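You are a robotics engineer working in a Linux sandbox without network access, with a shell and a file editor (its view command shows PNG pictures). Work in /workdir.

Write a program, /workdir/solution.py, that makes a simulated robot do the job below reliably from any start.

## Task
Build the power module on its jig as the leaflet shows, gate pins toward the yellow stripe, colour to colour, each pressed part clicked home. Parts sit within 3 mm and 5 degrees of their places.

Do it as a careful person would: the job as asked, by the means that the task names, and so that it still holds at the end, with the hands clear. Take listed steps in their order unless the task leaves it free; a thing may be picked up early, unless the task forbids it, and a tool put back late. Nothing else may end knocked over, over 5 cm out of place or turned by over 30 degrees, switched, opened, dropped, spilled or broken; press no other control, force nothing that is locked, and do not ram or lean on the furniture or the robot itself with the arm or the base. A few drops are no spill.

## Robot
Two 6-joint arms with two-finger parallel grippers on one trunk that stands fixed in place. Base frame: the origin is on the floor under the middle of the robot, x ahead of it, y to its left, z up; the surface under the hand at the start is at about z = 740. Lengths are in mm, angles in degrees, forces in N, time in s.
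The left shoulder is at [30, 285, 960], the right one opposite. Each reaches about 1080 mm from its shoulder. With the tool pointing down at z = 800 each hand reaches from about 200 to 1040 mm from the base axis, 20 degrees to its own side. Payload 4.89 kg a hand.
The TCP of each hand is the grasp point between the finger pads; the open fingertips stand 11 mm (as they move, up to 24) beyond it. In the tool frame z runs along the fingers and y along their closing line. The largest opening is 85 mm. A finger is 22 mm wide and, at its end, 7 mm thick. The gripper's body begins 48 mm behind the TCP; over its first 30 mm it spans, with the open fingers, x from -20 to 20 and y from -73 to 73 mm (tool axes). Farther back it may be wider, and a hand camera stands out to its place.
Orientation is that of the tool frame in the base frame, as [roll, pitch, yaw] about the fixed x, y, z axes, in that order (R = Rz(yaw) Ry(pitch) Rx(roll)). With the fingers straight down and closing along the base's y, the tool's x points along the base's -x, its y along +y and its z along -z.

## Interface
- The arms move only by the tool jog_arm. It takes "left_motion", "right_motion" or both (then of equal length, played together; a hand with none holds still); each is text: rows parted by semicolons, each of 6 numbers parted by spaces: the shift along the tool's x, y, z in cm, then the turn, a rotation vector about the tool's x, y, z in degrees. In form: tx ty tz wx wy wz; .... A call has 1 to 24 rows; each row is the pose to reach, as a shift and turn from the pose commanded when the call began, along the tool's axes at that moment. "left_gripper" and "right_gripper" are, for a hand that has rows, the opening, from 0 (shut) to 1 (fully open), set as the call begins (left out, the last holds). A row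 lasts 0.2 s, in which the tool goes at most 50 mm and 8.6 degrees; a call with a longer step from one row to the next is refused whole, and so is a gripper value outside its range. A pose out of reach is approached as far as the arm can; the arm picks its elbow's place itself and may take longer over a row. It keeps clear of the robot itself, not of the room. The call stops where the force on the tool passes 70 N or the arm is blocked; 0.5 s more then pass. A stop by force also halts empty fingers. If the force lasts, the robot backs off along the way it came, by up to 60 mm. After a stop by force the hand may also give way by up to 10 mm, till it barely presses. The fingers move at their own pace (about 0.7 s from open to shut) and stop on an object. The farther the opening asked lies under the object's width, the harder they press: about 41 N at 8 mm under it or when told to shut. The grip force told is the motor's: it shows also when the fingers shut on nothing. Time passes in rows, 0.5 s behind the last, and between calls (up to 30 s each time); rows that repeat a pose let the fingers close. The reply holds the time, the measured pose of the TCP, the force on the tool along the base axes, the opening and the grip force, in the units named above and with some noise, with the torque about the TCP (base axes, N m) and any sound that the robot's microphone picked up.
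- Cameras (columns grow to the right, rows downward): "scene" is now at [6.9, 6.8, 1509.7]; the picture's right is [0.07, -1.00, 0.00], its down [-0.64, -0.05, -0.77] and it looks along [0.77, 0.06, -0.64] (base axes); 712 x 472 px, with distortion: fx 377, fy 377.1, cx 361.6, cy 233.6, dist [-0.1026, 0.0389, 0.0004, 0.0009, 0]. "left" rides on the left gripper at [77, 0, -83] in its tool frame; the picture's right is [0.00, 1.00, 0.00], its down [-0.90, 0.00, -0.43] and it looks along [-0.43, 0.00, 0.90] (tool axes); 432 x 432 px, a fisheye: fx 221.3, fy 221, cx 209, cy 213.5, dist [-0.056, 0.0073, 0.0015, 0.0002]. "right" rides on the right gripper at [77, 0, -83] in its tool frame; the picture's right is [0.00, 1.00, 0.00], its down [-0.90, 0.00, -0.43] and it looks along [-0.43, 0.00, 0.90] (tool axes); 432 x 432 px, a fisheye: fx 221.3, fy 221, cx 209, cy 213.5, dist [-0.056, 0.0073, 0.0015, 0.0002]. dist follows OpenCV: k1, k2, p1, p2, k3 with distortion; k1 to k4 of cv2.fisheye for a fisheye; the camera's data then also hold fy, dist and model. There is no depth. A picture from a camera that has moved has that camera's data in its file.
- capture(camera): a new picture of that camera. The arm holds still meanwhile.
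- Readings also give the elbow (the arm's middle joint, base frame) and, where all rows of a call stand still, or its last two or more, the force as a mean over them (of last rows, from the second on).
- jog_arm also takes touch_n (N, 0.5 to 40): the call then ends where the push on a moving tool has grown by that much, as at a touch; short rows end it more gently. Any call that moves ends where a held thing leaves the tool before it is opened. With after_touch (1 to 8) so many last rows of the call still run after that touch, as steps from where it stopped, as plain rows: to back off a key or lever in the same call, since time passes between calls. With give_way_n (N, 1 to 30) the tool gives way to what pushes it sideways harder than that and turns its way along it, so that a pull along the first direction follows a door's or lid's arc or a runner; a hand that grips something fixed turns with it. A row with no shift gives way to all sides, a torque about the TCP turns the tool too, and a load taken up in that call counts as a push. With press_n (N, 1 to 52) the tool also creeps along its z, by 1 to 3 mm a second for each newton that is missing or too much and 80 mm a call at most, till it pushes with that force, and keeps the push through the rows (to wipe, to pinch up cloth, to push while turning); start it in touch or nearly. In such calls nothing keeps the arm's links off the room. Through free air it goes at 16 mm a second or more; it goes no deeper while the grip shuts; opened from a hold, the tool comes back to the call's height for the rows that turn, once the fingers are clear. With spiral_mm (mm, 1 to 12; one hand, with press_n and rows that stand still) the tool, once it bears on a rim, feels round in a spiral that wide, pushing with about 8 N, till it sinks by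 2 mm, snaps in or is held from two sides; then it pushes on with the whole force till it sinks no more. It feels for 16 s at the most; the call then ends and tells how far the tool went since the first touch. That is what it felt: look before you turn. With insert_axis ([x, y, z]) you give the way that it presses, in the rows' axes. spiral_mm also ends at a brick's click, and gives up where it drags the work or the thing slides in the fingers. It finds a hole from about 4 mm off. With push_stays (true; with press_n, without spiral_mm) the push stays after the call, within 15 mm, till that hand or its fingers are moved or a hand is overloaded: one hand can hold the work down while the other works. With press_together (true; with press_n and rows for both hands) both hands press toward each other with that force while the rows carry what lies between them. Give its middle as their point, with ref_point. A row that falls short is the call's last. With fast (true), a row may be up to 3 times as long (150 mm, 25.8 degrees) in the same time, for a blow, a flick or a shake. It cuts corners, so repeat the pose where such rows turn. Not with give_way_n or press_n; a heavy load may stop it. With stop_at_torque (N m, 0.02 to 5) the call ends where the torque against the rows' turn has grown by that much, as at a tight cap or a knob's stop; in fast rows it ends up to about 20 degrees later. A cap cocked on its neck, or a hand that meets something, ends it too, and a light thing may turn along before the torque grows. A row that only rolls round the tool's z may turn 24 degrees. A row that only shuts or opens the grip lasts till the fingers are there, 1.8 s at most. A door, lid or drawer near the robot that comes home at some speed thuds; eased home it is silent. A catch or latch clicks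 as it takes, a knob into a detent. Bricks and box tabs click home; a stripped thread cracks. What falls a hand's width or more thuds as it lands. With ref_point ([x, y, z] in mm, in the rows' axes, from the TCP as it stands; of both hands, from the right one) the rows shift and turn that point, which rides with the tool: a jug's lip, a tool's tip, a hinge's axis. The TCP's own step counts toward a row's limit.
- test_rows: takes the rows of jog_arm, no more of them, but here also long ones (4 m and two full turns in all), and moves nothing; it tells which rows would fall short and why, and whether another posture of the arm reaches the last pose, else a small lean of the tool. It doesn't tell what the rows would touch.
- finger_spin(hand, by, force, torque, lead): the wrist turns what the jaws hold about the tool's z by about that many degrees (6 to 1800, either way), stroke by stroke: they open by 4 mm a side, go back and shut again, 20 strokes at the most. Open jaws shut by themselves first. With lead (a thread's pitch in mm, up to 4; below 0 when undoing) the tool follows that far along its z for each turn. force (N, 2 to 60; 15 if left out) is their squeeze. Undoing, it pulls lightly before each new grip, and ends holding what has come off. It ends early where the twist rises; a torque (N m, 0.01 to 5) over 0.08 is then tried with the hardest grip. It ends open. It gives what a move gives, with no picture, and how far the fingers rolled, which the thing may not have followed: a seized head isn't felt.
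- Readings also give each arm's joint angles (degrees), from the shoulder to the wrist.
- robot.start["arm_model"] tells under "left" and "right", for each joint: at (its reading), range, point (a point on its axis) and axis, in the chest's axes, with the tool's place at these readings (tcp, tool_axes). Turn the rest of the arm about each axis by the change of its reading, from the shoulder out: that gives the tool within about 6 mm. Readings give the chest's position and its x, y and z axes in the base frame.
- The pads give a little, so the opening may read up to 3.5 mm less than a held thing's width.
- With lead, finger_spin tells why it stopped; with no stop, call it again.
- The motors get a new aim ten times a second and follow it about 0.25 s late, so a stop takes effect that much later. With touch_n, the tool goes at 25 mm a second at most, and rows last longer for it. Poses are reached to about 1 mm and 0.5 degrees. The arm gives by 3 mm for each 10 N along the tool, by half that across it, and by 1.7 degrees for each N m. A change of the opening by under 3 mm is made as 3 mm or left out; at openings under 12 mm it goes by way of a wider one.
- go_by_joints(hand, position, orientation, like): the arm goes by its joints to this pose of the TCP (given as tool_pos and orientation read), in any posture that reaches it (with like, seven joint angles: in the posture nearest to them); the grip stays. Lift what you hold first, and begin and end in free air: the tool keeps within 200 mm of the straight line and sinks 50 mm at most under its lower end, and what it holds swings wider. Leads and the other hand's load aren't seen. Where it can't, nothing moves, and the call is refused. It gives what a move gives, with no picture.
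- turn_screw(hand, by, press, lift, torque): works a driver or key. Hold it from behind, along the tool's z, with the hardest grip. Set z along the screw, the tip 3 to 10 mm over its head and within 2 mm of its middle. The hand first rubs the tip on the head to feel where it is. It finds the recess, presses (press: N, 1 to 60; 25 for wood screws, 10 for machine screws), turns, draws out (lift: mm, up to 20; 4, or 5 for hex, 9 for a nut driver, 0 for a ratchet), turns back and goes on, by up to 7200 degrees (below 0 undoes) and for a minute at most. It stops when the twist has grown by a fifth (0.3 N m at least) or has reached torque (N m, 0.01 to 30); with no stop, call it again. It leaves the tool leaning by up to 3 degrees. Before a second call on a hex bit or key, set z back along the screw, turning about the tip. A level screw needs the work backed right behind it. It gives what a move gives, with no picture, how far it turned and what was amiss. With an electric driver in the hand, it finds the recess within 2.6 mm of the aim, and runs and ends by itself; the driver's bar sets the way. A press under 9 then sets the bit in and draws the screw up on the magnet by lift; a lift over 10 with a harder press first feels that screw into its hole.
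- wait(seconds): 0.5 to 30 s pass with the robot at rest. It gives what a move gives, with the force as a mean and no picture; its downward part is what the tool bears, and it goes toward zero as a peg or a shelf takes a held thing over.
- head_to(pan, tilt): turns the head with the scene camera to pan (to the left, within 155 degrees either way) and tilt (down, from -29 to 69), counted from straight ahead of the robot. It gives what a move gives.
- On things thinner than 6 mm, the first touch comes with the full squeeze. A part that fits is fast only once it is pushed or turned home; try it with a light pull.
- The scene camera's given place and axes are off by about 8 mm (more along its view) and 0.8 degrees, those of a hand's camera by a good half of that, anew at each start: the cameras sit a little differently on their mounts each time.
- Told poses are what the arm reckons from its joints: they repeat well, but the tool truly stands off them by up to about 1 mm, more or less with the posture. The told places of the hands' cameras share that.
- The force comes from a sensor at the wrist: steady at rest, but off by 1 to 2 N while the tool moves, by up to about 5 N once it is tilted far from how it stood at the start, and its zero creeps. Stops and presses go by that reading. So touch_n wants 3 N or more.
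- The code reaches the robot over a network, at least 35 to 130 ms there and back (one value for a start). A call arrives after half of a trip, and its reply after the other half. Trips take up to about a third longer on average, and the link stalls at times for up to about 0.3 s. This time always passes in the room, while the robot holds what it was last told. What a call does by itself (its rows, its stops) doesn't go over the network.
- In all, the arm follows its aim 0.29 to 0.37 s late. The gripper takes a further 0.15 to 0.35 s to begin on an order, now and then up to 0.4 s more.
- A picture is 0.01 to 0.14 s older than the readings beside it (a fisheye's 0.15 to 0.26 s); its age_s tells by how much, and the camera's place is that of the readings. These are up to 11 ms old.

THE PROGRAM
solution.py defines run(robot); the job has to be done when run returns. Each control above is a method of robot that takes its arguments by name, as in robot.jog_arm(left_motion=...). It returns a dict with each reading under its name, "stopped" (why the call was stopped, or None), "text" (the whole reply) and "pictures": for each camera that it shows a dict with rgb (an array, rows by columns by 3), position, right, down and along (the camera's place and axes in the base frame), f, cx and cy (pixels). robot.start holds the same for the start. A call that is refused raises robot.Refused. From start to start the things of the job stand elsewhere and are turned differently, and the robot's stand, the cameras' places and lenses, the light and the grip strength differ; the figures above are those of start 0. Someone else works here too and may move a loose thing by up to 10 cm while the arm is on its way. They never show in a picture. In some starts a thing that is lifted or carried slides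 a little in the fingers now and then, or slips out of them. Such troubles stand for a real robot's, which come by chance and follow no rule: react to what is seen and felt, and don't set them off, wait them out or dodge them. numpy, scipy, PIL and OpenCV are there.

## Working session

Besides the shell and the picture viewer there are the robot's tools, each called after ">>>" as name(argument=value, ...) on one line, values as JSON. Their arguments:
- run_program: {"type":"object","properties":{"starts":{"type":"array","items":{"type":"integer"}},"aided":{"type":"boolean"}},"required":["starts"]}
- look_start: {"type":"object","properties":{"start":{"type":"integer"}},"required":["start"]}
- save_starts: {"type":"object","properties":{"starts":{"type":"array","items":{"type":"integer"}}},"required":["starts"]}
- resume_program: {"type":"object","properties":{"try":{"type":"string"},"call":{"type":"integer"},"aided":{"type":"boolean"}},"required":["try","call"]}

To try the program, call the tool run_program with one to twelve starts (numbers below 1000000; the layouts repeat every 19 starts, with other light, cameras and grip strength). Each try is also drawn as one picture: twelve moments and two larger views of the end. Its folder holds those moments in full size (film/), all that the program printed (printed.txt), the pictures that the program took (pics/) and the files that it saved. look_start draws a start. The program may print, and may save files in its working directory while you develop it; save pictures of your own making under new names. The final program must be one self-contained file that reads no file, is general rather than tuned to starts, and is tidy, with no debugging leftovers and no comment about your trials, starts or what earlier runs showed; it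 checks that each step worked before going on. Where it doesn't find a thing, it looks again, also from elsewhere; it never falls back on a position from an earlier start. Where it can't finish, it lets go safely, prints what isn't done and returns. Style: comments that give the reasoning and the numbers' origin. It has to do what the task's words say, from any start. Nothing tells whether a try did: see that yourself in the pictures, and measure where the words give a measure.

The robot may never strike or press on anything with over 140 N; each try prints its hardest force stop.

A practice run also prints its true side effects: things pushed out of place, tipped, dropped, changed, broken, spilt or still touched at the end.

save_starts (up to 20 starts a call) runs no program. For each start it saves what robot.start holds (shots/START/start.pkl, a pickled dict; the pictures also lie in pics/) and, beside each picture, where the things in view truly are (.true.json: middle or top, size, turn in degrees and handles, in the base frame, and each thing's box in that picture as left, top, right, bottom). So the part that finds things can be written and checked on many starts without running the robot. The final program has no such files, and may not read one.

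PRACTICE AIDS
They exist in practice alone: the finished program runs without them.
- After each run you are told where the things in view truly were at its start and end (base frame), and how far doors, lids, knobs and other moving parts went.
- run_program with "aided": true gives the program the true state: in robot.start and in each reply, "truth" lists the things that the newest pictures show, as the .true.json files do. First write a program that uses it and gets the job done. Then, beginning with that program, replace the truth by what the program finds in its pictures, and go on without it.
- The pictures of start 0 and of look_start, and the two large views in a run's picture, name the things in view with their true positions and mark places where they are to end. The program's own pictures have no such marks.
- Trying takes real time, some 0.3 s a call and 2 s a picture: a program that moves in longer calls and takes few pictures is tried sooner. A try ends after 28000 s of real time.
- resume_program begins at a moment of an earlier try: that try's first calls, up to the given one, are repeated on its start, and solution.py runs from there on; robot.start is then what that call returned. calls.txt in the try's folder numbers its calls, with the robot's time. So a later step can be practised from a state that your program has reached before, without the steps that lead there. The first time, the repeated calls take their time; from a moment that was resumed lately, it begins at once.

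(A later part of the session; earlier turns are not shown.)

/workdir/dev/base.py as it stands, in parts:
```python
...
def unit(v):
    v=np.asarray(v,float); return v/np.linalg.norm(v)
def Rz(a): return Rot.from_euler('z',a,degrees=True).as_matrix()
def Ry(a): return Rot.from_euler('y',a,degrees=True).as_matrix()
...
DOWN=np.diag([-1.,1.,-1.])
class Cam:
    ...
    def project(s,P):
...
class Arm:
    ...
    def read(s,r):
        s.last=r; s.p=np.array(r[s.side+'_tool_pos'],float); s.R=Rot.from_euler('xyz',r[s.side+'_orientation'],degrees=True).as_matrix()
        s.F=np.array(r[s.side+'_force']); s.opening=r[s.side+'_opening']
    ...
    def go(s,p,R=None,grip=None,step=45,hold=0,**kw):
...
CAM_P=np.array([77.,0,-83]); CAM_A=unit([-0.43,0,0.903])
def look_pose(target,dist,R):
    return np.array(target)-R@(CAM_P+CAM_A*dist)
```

```bash
cd /workdir; ls runs/003_start0 runs/003_start0/pics; cat runs/003_start0/calls.txt | cut -c1-200 | head -20; python3 -c "
from PIL import Image
import glob
fs=sorted(f for f in glob.glob('runs/003_start0/pics/*.png') if 'scene' not in f)
print(len(fs))
fs=fs[-12:]
W=Image.new('RGB',(432*4,432*3))
for i,f in enumerate(fs): W.paste(Image.open(f).rotate(180),((i//3)*432,(i%3)*432))
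W.save('/tmp/a.png')"
```

```text
runs/003_start0:
calls.txt
film
film.png
pics
printed.txt
solution.py

runs/003_start0/pics:
000_left.json
000_left.png
000_right.json
000_right.png
000_scene.json
000_scene.png
004_scene.json
004_scene.png
007_left.json
007_left.png
010_left.json
010_left.png
012_left.json
012_left.png
014_left.json
014_left.png
016_left.json
016_left.png
018_left.json
018_left.png
025_right.json
025_right.png
028_right.json
028_right.png
030_right.json
030_right.png
032_right.json
032_right.png
034_right.json
034_right.png
037_right.json
037_right.png
1 2.1 s jog_arm
2 3.2 s jog_arm
3 4.4 s head_to
4 4.5 s capture
5 7.6 s jog_arm
6 8.6 s jog_arm
7 8.7 s capture
8 9.9 s jog_arm
9 10.1 s capture
10 11.2 s jog_arm
11 11.2 s capture
12 12.6 s jog_arm
13 12.7 s capture
14 13.9 s jog_arm
15 13.9 s capture
16 14.9 s jog_arm
17 15.0 s capture
18 17.6 s jog_arm
19 21.8 s jog_arm
20 24.9 s jog_arm
14
```

View /tmp/a.png

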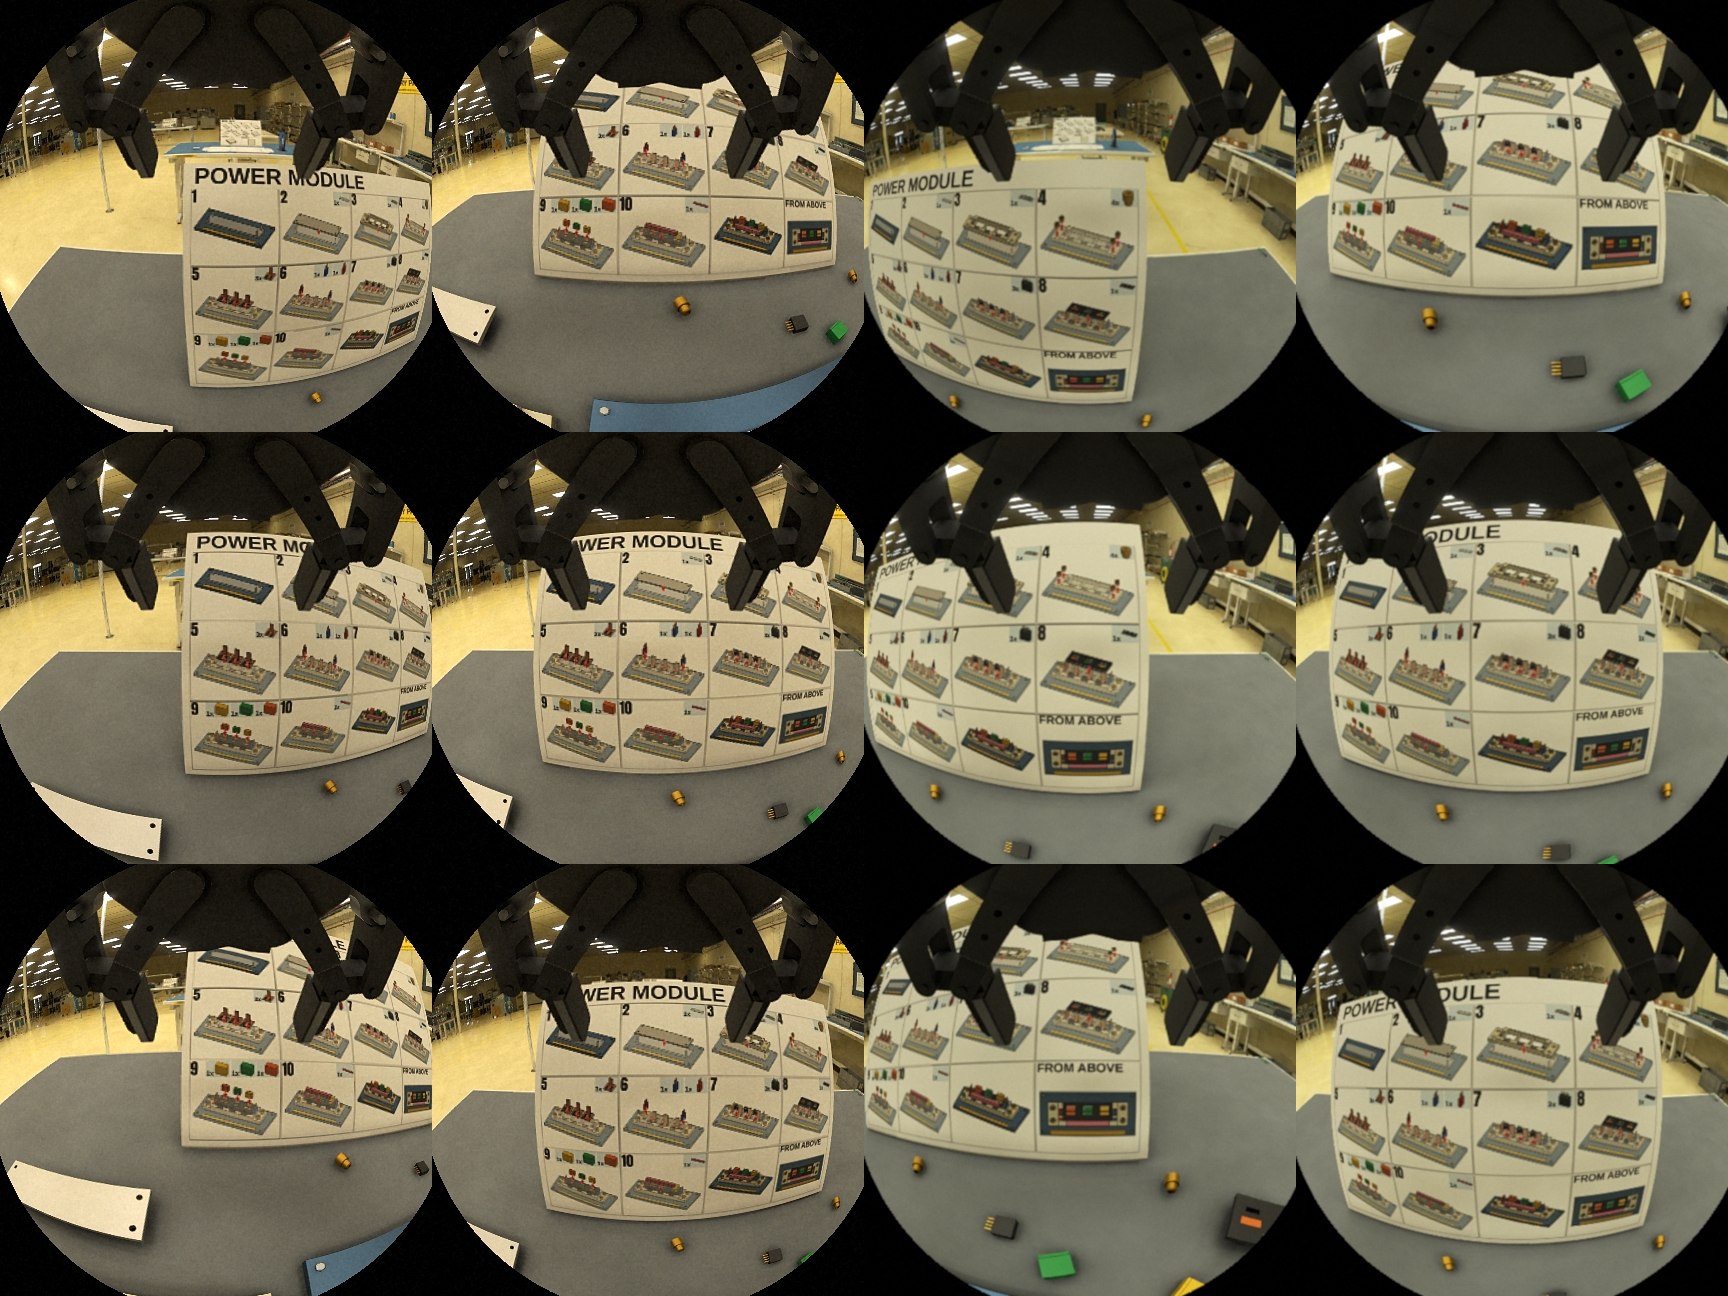

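```bash
cd /workdir; cat > dev/kin.py <<'EOF'
class Kin:
    def __init__(s,start,side):
        m=start['arm_model'][side]; C=np.array(start['chest axes'],float).T; c=np.array(start['chest position'],float)
        s.idx=[0,1,3,4,5,6]
        s.q0=np.array(m['at'])[s.idx]; s.rng=np.array(m['range'])[s.idx]
        s.pt=np.array(m['point'])[s.idx]@C.T+c; s.ax=np.array([unit(C@np.array(m['axis'][i])) for i in s.idx])
        s.p0=C@np.array(m['tcp'])+c; s.R0=C@np.array(m['tool_axes']).T
    def fk(s,q):
        R=np.eye(3); t=np.zeros(3); pts=[];axs=[]
        for i in range(6):
            pts.append(R@s.pt[i]+t); axs.append(R@s.ax[i])
            Q=cv2.Rodrigues(s.ax[i]*math.radians(q[i]-s.q0[i]))[0]
            t=R@(s.pt[i]-Q@s.pt[i])+t; R=R@Q
        return R@s.p0+t,R@s.R0,np.array(pts),np.array(axs)
    def ik(s,p,R,q=None):
        q=(s.q0 if q is None else q).copy()
        for _ in range(100):
            pp,RR,pts,axs=s.fk(q)
            e=np.r_[p-pp,300*cv2.Rodrigues(R@RR.T)[0].ravel()]
            if np.linalg.norm(e)<0.2: return q,True
            J=np.r_[np.cross(axs,pp-pts).T,300*axs.T]
            d=np.degrees(J.T@np.linalg.solve(J@J.T+100*np.eye(6),e))
            q=np.clip(q+d*min(1,15/np.abs(d).max()),s.rng[:,0],s.rng[:,1])
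        return q,False
EOF
cat > /tmp/t.py <<'EOF'
exec(open('dev/base.py').read()); exec(open('dev/kin.py').read())
d=pickle.load(open('shots/0/start.pkl','rb'))
np.set_printoptions(precision=1,suppress=True)
for side in ('left','right'):
    k=Kin(d,side); print(k.q0,k.pt,k.ax)
    print(k.fk(np.zeros(6))[0],k.fk(np.zeros(6))[1],k.fk(np.zeros(6))[2],k.fk(np.zeros(6))[3])
    for y in (-200,-100,0,100,200,400):
        for x in range(1100,500,-5):
            q,ok=k.ik(np.array([x,y,760.]),DOWN)
            if ok: print(side,y,x,q); break
k=Kin(d,'left')
b=np.array([1057.,0,740]); up=unit([143,0,272])
for a in (-80,-88):
  R=Ry(a)@Rz(180)@DOWN
  for y in (130,25):
    for h in (225,140,60):
        p=look_pose(b+up*h+[0,y,0],150,R); q,ok=k.ik(p,Ry(a)@DOWN); print(a,y,h,p,q,ok)
EOF
python3 /tmp/t.py
```

```text
[ 12.7   5.7 102.8 108.5  90.   12.7] [[  60.2  420.   959.9]
 [  29.9  285.4  959.9]
 [  99.9  403.9 1382.8]
 [ 462.5  322.2 1258.4]
 [ 434.5  198.3 1258.4]
 [ 532.1  176.3 1158.4]] [[ 0.   0.  -1. ]
 [ 0.2  1.   0. ]
 [ 0.2  1.   0. ]
 [-0.2 -1.   0. ]
 [ 1.  -0.2 -0. ]
 [ 0.   0.   1. ]]
[ 160.1   43.9 1776.9] [[-1.  0. -0.]
 [ 0.  0. -1.]
 [-0. -1. -0.]] [[  60.2  420.   959.9]
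 [  60.1  282.   959.9]
 [  60.2  413.  1384.9]
 [  60.2  413.  1776.8]
 [  60.2  286.  1776.8]
 [ 160.2  186.  1776.8]] [[ 0.  0. -1.]
 [ 0.  1.  0.]
 [ 0.  1.  0.]
 [-0. -1.  0.]
 [ 1. -0. -0.]
 [ 0.  1.  0.]]
left -200 745 [33.8 83.1  8.2 91.3 90.  33.8]
left -100 825 [25.9 84.4  5.5 89.9 90.  25.9]
left 0 885 [18.6 85.7  2.8 88.5 90.  18.7]
left 100 925 [11.9 81.9 10.8 92.6 90.  11.9]
left 200 955 [ 5.4 81.4 11.7 93.1 90.   5.4]
left 400 985 [-7.1 84.7  4.9 89.6 90.  -7.1]
[-11.3   8.4  87.3  95.8  90.1 -11.3] [[  60.  -420.   959.9]
 [  87.1 -284.7  959.9]
 [ 122.5 -425.4 1380.3]
 [ 504.9 -501.9 1340.9]
 [ 529.8 -377.4 1340.9]
 [ 628.  -397.1 1241. ]] [[ 0.   0.   1. ]
 [ 0.2  1.   0. ]
 [ 0.2  1.   0. ]
 [-0.2 -1.   0. ]
 [-1.   0.2 -0. ]
 [ 0.  -0.  -1. ]]
[ 160.1  -44.  1776.8] [[-1.  0.  0.]
 [ 0. -0.  1.]
 [ 0.  1.  0.]] [[  60.  -420.   959.9]
 [  60.1 -282.   959.9]
 [  60.1 -413.1 1384.9]
 [  60.1 -413.  1776.8]
 [  60.1 -286.1 1776.8]
 [ 160.2 -186.1 1776.9]] [[ 0.  0.  1.]
 [ 0.  1.  0.]
 [ 0.  1.  0.]
 [-0. -1. -0.]
 [-1.  0. -0.]
 [ 0.  1.  0.]]
right -200 955 [ 5.5 81.4 11.7 93.1 90.   5.4]
right -100 925 [12.  81.8 10.8 92.7 90.  11.9]
right 0 885 [18.7 86.   2.3 88.2 90.  18.7]
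right 100 825 [25.9 84.6  5.2 89.8 90.  25.9]
right 200 745 [33.8 83.3  7.7 91.1 90.  33.8]
-80 130 225 [1107.9  130.   935.9] [ 10.8  99.1   2.  171.5 100.6   2. ] False
-80 130 140 [1068.3  130.   860.7] [ 11.3  93.4  16.1 189.2 101.1   2. ] True
-80 130 60 [1031.1  130.   789.9] [ 11.8  92.8  28.7 201.4 101.6   2.1] True
-80 25 225 [1107.9   25.   935.9] [ 17.2 108.8   2.  159.1 106.5   3.2] False
-80 25 140 [1068.3   25.   860.7] [ 18.4  98.9   3.7 182.1 108.3   3.5] False
-80 25 60 [1031.1   25.   789.9] [ 18.9 112.    2.  176.6 108.2   3.6] False
-88 130 225 [1108.9  130.   928.5] [ 10.9  96.9   3.6 188.5 101.    0.6] False
-88 130 140 [1069.3  130.   853.2] [ 11.3 106.5   2.  189.1 101.2   0.4] False
-88 130 60 [1032.1  130.   782.4] [ 11.8 106.4   5.8 200.2 101.8   0.4] True
-88 25 225 [1108.9   25.   928.5] [ 17.3 112.    2.  169.4 106.8   0.9] False
-88 25 140 [1069.3   25.   853.2] [ 18.1 112.    2.  174.  107.5   0.9] False
-88 25 60 [1032.1   25.   782.4] [ 18.8 112.    2.  177.1 108.1   1.1] False
```

```bash
cd /workdir; cat > dev/ex1.py <<'EOF'
def run(robot):
    L,Rr=Arm(robot,'left'),Arm(robot,'right')
    b=np.array([1057.,0,740]); up=unit([143,0,272])
    L.go([600,450,1000]); Rr.go([600,-450,1050])
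    for arm,ys in ((L,(130,25)),(Rr,(-185,-80))):
        k=Kin(robot.start,arm.side); sg=1 if arm.side=='left' else -1
        first=True
        for y in ys:
            for h in ((225,140,60) if first else (60,140,225)):
                t=b+up*h+[0,y,0]
                R=Rz(-sg*15)@Ry(-75)@Rz(sg*160)@DOWN
                for dist in range(135,300,10):
                    p=t-R@CAM_P-dist*unit([0.8,-sg*0.2,-0.55])
                    q=None
                    for a in (0,.5,1):
                        q,ok=k.ik(p+[10,0,0],Rz(-sg*15)@Ry(-75)@Rz(sg*160*a)@DOWN,q)
                    n=np.array([-up[2],0,up[0]])
                    if ok and (p-b)@n>50 and p[2]>820: break
                if first and h==225:
                    arm.go([700,sg*300,1000],Rz(sg*160)@DOWN)
                    arm.go(p+[-100,0,50],R)
                r=arm.go(p,R); print(arm.side,y,h,dist,p.round(),arm.p,q.round(),r[arm.side+'_joint angles'])
                if np.linalg.norm(arm.p-p)>5: print(r['text']); arm.cp,arm.cR=arm.p.copy(),arm.R.copy()
                r=robot.capture(camera=arm.side)
            first=False
        arm.go(arm.cp+[-150,0,50],R)
        arm.go([700,sg*300,1000],Rz(sg*160)@DOWN)
        arm.go([600,450*sg,1000],DOWN)
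EOF
cat dev/base.py dev/kin.py dev/ex1.py > solution.py
```

```text
(no output)
```

>>> run_program(starts=[0])

```text
start 0: the program ran to its end; ended at 56 s after 36 calls; force stops 0; side effects: none; picture: runs/004_start0/film.png
truly, at the start (base frame, mm): module baseplate middle [913.0, 289.0, 754.0], turned -87.0 degrees; case frame middle [813.0, 197.0, 749.0], turned 96.0 degrees; die substrate middle [683.0, 438.0, 758.0], turned 170.0 degrees; die substrate middle [722.0, 284.0, 758.0], turned -38.0 degrees; die substrate middle [668.0, -7.0, 758.0], turned 166.0 degrees; corner bushing middle [751.0, -63.0, 747.0], turned -153.0 degrees; corner bushing middle [686.0, -175.0, 747.0], turned -27.0 degrees; corner bushing middle [978.0, -259.0, 747.0], turned 71.0 degrees; gate pin header middle [935.0, -116.0, 743.0], turned 177.0 degrees; gate pin header middle [627.0, -441.0, 743.0], turned -7.0 degrees; gate pin header middle [880.0, -479.0, 743.0], turned 52.0 degrees; red supply terminal middle [788.0, -199.0, 759.0], turned -103.0 degrees; blue supply terminal middle [698.0, -300.0, 759.0], turned -75.0 degrees; module lid middle [890.0, -351.0, 755.0], turned -126.0 degrees; orange lug cover middle [690.0, -240.0, 745.0], turned -156.0 degrees; green lug cover middle [906.0, -163.0, 745.0], turned 105.0 degrees
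truly, at the end (base frame, mm): module baseplate middle [913.0, 289.0, 754.0], turned -87.0 degrees; case frame middle [813.0, 196.0, 749.0], turned 96.0 degrees; die substrate middle [683.0, 438.0, 758.0], turned 170.0 degrees; die substrate middle [722.0, 284.0, 758.0], turned -38.0 degrees; die substrate middle [668.0, -7.0, 758.0], turned 166.0 degrees; corner bushing middle [751.0, -63.0, 747.0], turned -153.0 degrees; corner bushing middle [686.0, -175.0, 747.0], turned -27.0 degrees; corner bushing middle [976.0, 0.0, 747.0], turned 111.0 degrees; corner bushing middle [978.0, -259.0, 747.0], turned 71.0 degrees; gate pin header middle [935.0, -116.0, 743.0], turned 177.0 degrees; gate pin header middle [627.0, -441.0, 743.0], turned -7.0 degrees; gate pin header middle [880.0, -479.0, 743.0], turned 52.0 degrees; red supply terminal middle [793.0, -180.0, 749.0], turned -98.0 degrees; blue supply terminal middle [698.0, -300.0, 759.0], turned -75.0 degrees; module lid middle [890.0, -351.0, 755.0], turned -126.0 degrees; orange lug cover middle [690.0, -240.0, 745.0], turned -156.0 degrees
.7, 74.2, 0.0, 59.4, 208.6, 75.0, 155.7]
time: 40.8
left_tool_pos: [600.3, 449.4, 1000.0]
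left_orientation: [180.0, 0.0, -179.9]
left_force: [-0.5, 0.0, -0.7]
left_moment: [0.0, -0.06, 0.0]
left_opening: 85.1
left_finger_force: 0.1
left_joint angles: [-17.4, 7.9, 0.0, 102.9, 110.7, 90.0, -17.3]
left_elbow: [118.0, 431.1, 1381.1]
right_tool_pos: [1006.7, -234.2, 842.7]
right_orientation: [126.5, -65.2, 70.9]
right_force: [-6.9, -1.5, -3.5]
right_moment: [0.05, -0.64, -0.05]
right_opening: 85.1
right_finger_force: 0.0
right_joint angles: [-0.7, 74.2, 0.0, 59.4, 208.6, 75.0, 155.7]
right_elbow: [468.9, -417.9, 1075.9]
right joints allow a turn about the tool's z of: [20.0, -330.0]
the right forearm leant on something, up to 23 N
chest position: [-0.2, 0.2, 959.9]
chest axes: [[1.0, -0.0001, 0.0004], [0.0001, 1.0, -0.0002], [-0.0004, 0.0002, 1.0]]
head pan, tilt: [4.2, 39.9]
stops so far: 3
stopped in row 2 (right hand): the arm was blocked; the commanded pose is now the measured one
STOPPED stopped in row 3 (right hand): the arm was blocked; the commanded pose is now the measured one
right -80 60 215 [ 978. -133.  821.] [ 999.3 -204.4  840.1] [  7.  77.  56. 208.  83. 158.] [1.7, 73.9, 0.0, 60.0, 208.5, 77.2, 156.3]
time: 42.0
left_tool_pos: [600.4, 449.5, 999.5]
left_orientation: [180.0, -0.1, -179.8]
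left_force: [0.1, -0.4, -0.4]
left_moment: [0.05, 0.0, -0.01]
left_opening: 85.1
left_finger_force: 0.1
left_joint angles: [-17.4, 7.9, 0.0, 102.9, 110.8, 90.0, -17.3]
left_elbow: [118.0, 431.1, 1381.1]
right_tool_pos: [999.3, -204.4, 840.1]
right_orientation: [127.8, -65.0, 69.8]
right_force: [-7.1, -1.9, -3.3]
right_moment: [0.08, -0.64, -0.02]
right_opening: 85.1
right_finger_force: 0.1
right_joint angles: [1.7, 73.9, 0.0, 60.0, 208.5, 77.2, 156.3]
right_elbow: [468.1, -401.1, 1077.9]
right joints allow a turn about the tool's z of: [10.0, -330.0]
the right forearm leant on something, up to 36 N
chest position: [0.1, -0.0, 959.9]
chest axes: [[1.0, 0.0003, 0.0], [-0.0003, 1.0, 0.0001], [0.0, -0.0001, 1.0]]
head pan, tilt: [4.2, 39.9]
hardest press of base, trunk or arm so far: 34 N
stops so far: 4
stopped in row 3 (right hand): the arm was blocked; the commanded pose is now the measured one
right -80 140 165 [1055. -123.  864.] [1055.4 -123.2  864.2] [  7.  85.  31. 190.  83. 158.] [7.5, 82.9, 0.0, 35.1, 193.2, 82.6, 158.3]
right -80 225 175 [1087. -125.  945.] [1086.1 -124.6  945.8] [  7.  86.  16. 177.  82. 158.] [7.1, 81.9, 0.0, 24.2, 181.3, 82.3, 158.2]
```

```bash
cd /workdir; grep -E "^(left|right) -?[0-9]+ " runs/004_start0/printed.txt; python3 -c "
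from PIL import Image
import glob
fs=sorted(f for f in glob.glob('runs/004_start0/pics/*.png') if '000_' not in f)
print(fs)
W=Image.new('RGB',(432*4,432*3))
for i,f in enumerate(fs): W.paste(Image.open(f),((i//3)*432,(i%3)*432))
W.save('/tmp/a.png')"
```

```text
left 130 225 165 [1095.  173.  939.] [1094.5  172.6  938.9] [  4.  84.  20. 179.  79. 157.] [3.7, 81.0, 0.0, 26.9, 182.5, 79.1, 156.9]
left 130 140 165 [1055.  173.  864.] [1054.8  171.9  864.4] [  4.  82.  37. 194.  79. 157.] [4.0, 80.1, 0.0, 41.1, 196.1, 79.4, 157.0]
left 130 60 215 [978. 183. 821.] [1030.5  175.1  853.6] [  3.  75.  61. 210.  79. 157.] [3.9, 77.5, 0.0, 49.1, 201.8, 79.3, 157.0]
left 25 60 215 [978.  78. 821.] [1025.7  167.8  855.9] [ 12.  79.  51. 205.  87. 159.] [4.4, 77.1, 0.0, 50.0, 202.7, 79.7, 157.2]
left 25 140 165 [1055.   68.  864.] [1055.5   68.1  863.4] [ 11.  90.  19. 184.  86. 159.] [11.3, 87.1, 0.0, 25.7, 187.7, 86.4, 159.0]
left 25 225 195 [1070.   74.  956.] [1071.1   74.6  955.4] [ 11.  85.  17. 176.  86. 159.] [10.7, 81.3, 0.0, 23.8, 180.0, 85.8, 158.9]
right -185 225 165 [1095. -228.  939.] [1095.1 -227.5  939.1] [ -0.  81.  28. 183.  75. 156.] [-0.1, 78.1, 0.0, 32.9, 185.2, 75.4, 155.7]
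right -185 140 165 [1055. -228.  864.] [1056.  -227.4  864.8] [ -0.  80.  42. 196.  75. 156.] [-0.1, 78.1, 0.0, 45.3, 197.9, 75.5, 155.8]
right -185 60 215 [ 978. -238.  821.] [1006.7 -234.2  842.7] [ -1.  74.  64. 212.  75. 156.] [-0.7, 74.2, 0.0, 59.4, 208.6, 75.0, 155.7]
right -80 60 215 [ 978. -133.  821.] [ 999.3 -204.4  840.1] [  7.  77.  56. 208.  83. 158.] [1.7, 73.9, 0.0, 60.0, 208.5, 77.2, 156.3]
right -80 140 165 [1055. -123.  864.] [1055.4 -123.2  864.2] [  7.  85.  31. 190.  83. 158.] [7.5, 82.9, 0.0, 35.1, 193.2, 82.6, 158.3]
right -80 225 175 [1087. -125.  945.] [1086.1 -124.6  945.8] [  7.  86.  16. 177.  82. 158.] [7.1, 81.9, 0.0, 24.2, 181.3, 82.3, 158.2]
['runs/004_start0/pics/007_left.png', 'runs/004_start0/pics/010_left.png', 'runs/004_start0/pics/012_left.png', 'runs/004_start0/pics/014_left.png', 'runs/004_start0/pics/016_left.png', 'runs/004_start0/pics/019_left.png', 'runs/004_start0/pics/028_right.png', 'runs/004_start0/pics/031_right.png', 'runs/004_start0/pics/033_right.png', 'runs/004_start0/pics/035_right.png', 'runs/004_start0/pics/037_right.png', 'runs/004_start0/pics/040_right.png']
```

View /tmp/a.png

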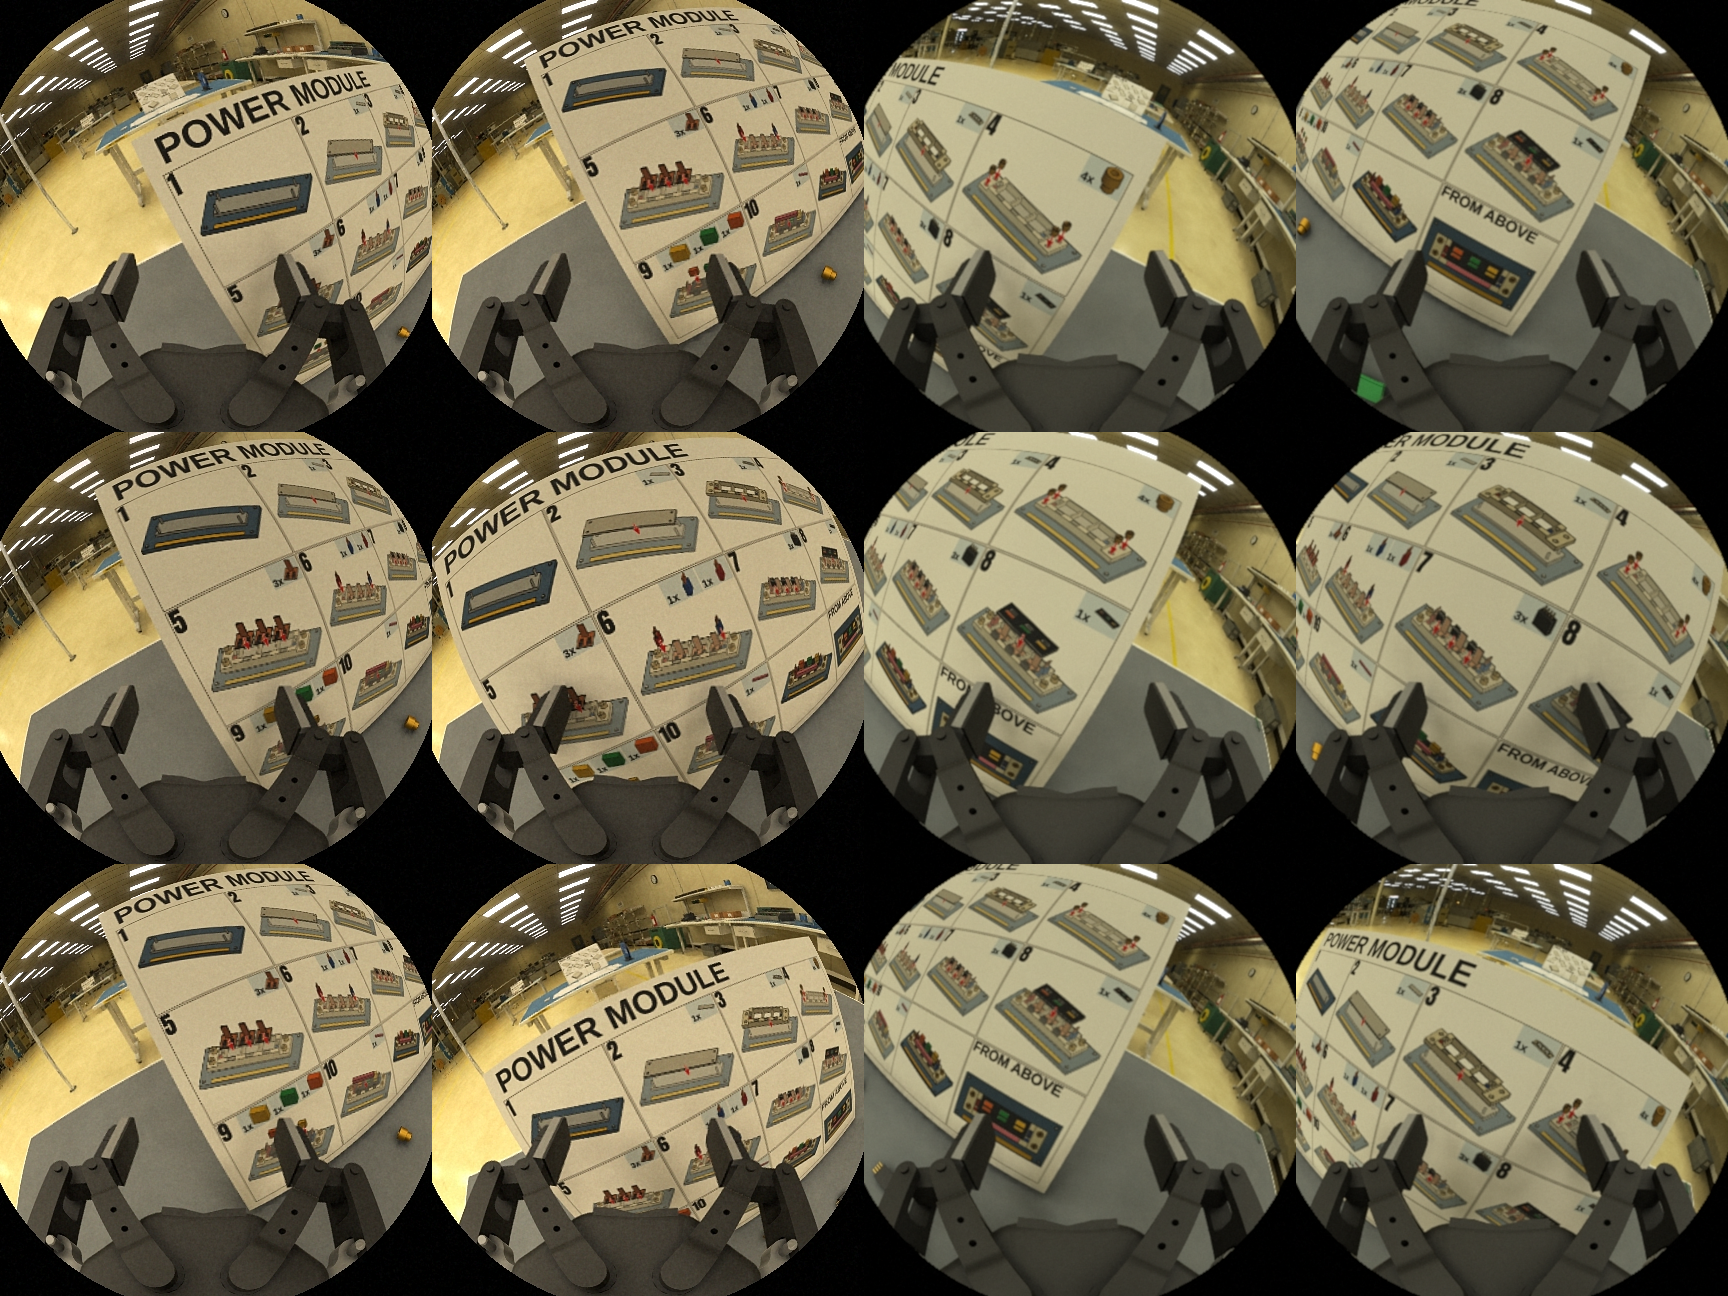

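```bash
cd /workdir; cat > dev/tools.py <<'EOF'
exec(open('/workdir/dev/base.py').read())
import glob,os
np.set_printoptions(precision=2,suppress=True,linewidth=160)
def load(f):
    f=f[:-4] if f.endswith('.png') else f
    d=json.load(open(f+'.json')); d['rgb']=cv2.imread(f+'.png')[...,::-1].copy(); return Cam(d)
def rect(c,o,u,v,w,h,res):
    a,b=np.meshgrid((np.arange(int(w/res))+.5)*res-w/2,(np.arange(int(h/res))+.5)*res-h/2)
    uv=c.project(np.array(o)+a[...,None]*u+b[...,None]*v).astype(np.float32)
    return cv2.remap(c.rgb,uv[...,0],uv[...,1],cv2.INTER_CUBIC)
def save(im,f='/tmp/a.png'): cv2.imwrite(f,np.ascontiguousarray(im[...,::-1]))
def grid(ims,n):
    h=max(i.shape[0] for i in ims); w=max(i.shape[1] for i in ims)
    G=np.zeros((h*((len(ims)+n-1)//n),w*n,3),np.uint8)
    for k,i in enumerate(ims): G[k//n*h:k//n*h+i.shape[0],k%n*w:k%n*w+i.shape[1]]=i
    return G
EOF
cat > /tmp/t.py <<'EOF'
exec(open('dev/tools.py').read())
b=np.array([1057.,0,740]); up=unit([143,0,272]); u=np.array([0,-1.,0])
P='runs/004_start0/pics/'
cells=[('007_left',130,215),('019_left',25,215),('040_right',-80,215),('028_right',-185,215),('010_left',130,125),('016_left',25,125),('037_right',-80,125),('031_right',-185,125),('012_left',130,45),('012_left',25,45),('035_right',-80,45),('035_right',-185,45)]
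ims=[rect(load(P+f),b+up*h+[0,y,0],u,-up,135,115,0.24) for f,y,h in cells]
save(grid(ims[:6],3)); save(grid(ims[6:],3),'/tmp/b.png')
EOF
python3 /tmp/t.py
```

```text
(no output)
```

View /tmp/a.png

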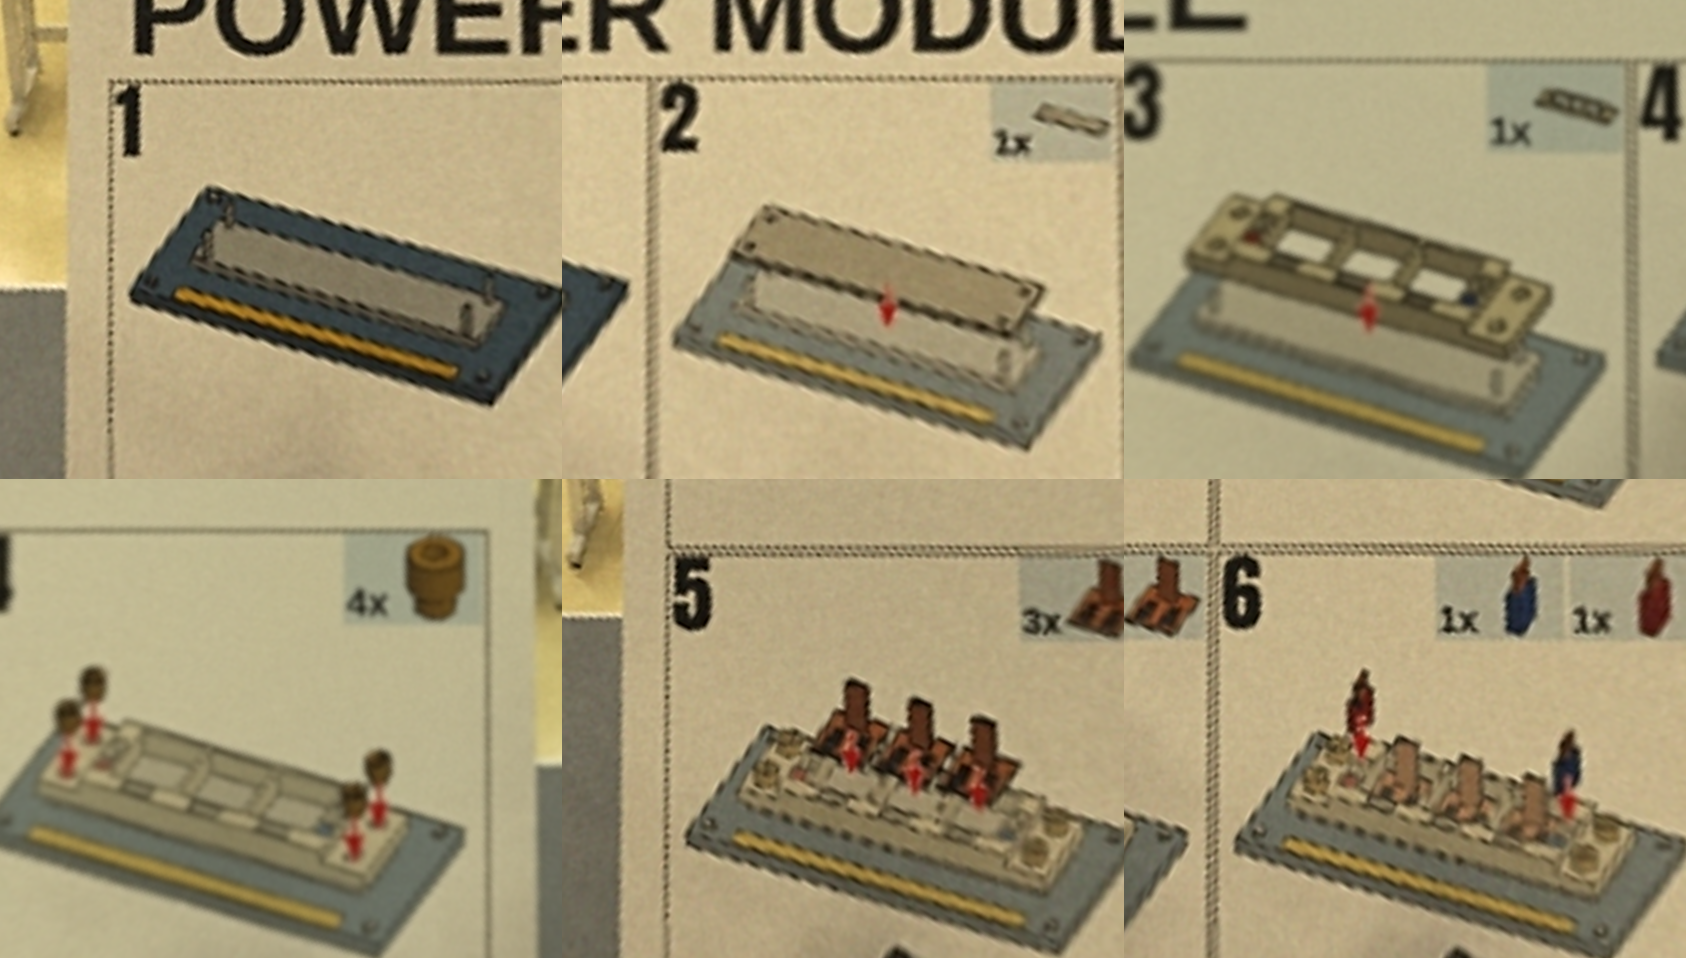

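View /tmp/b.png

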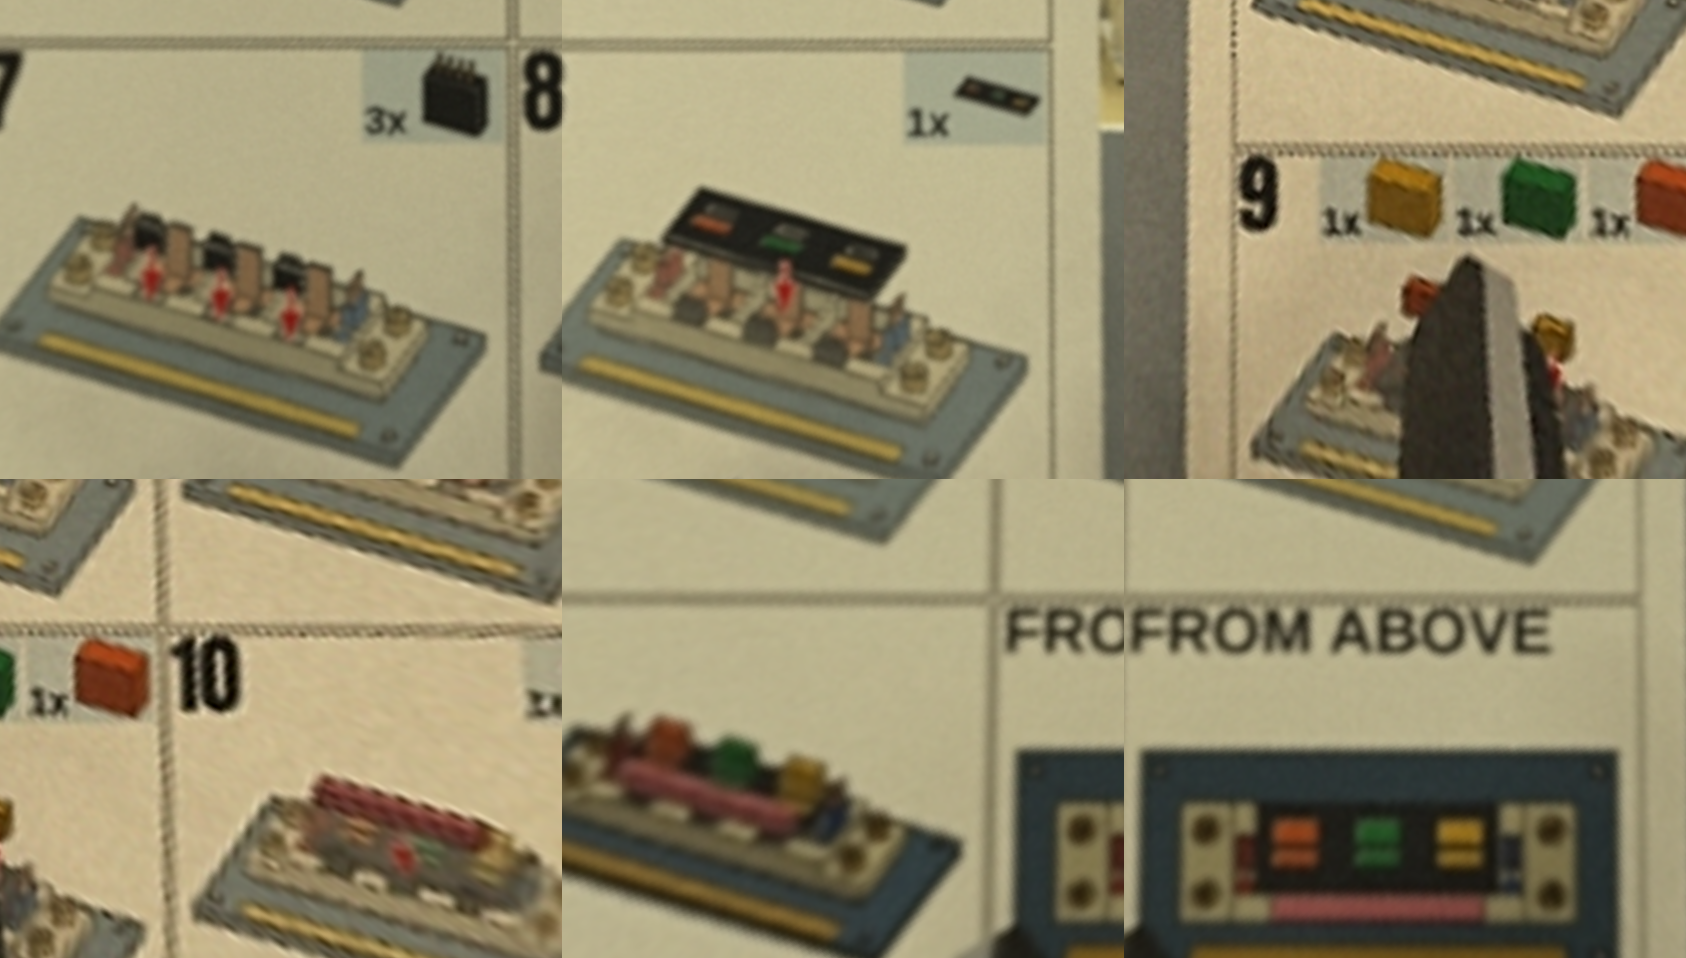

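```bash
cd /workdir; cat > /tmp/t.py <<'EOF'
exec(open('dev/tools.py').read())
ims=[]
for s in range(19):
    c=load(f'shots/{s}/pics/000_scene')
    im=rect(c,[850,50,742],np.array([0,-1.,0]),np.array([-1.,0,0]),1250,560,2.2)
    cv2.putText(im,str(s),(5,20),0,.7,(255,0,255),2)
    ims.append(im)
save(grid(ims[:12],3)); save(grid(ims[12:],3),'/tmp/b.png')
EOF
python3 /tmp/t.py
```

```text
(no output)
```

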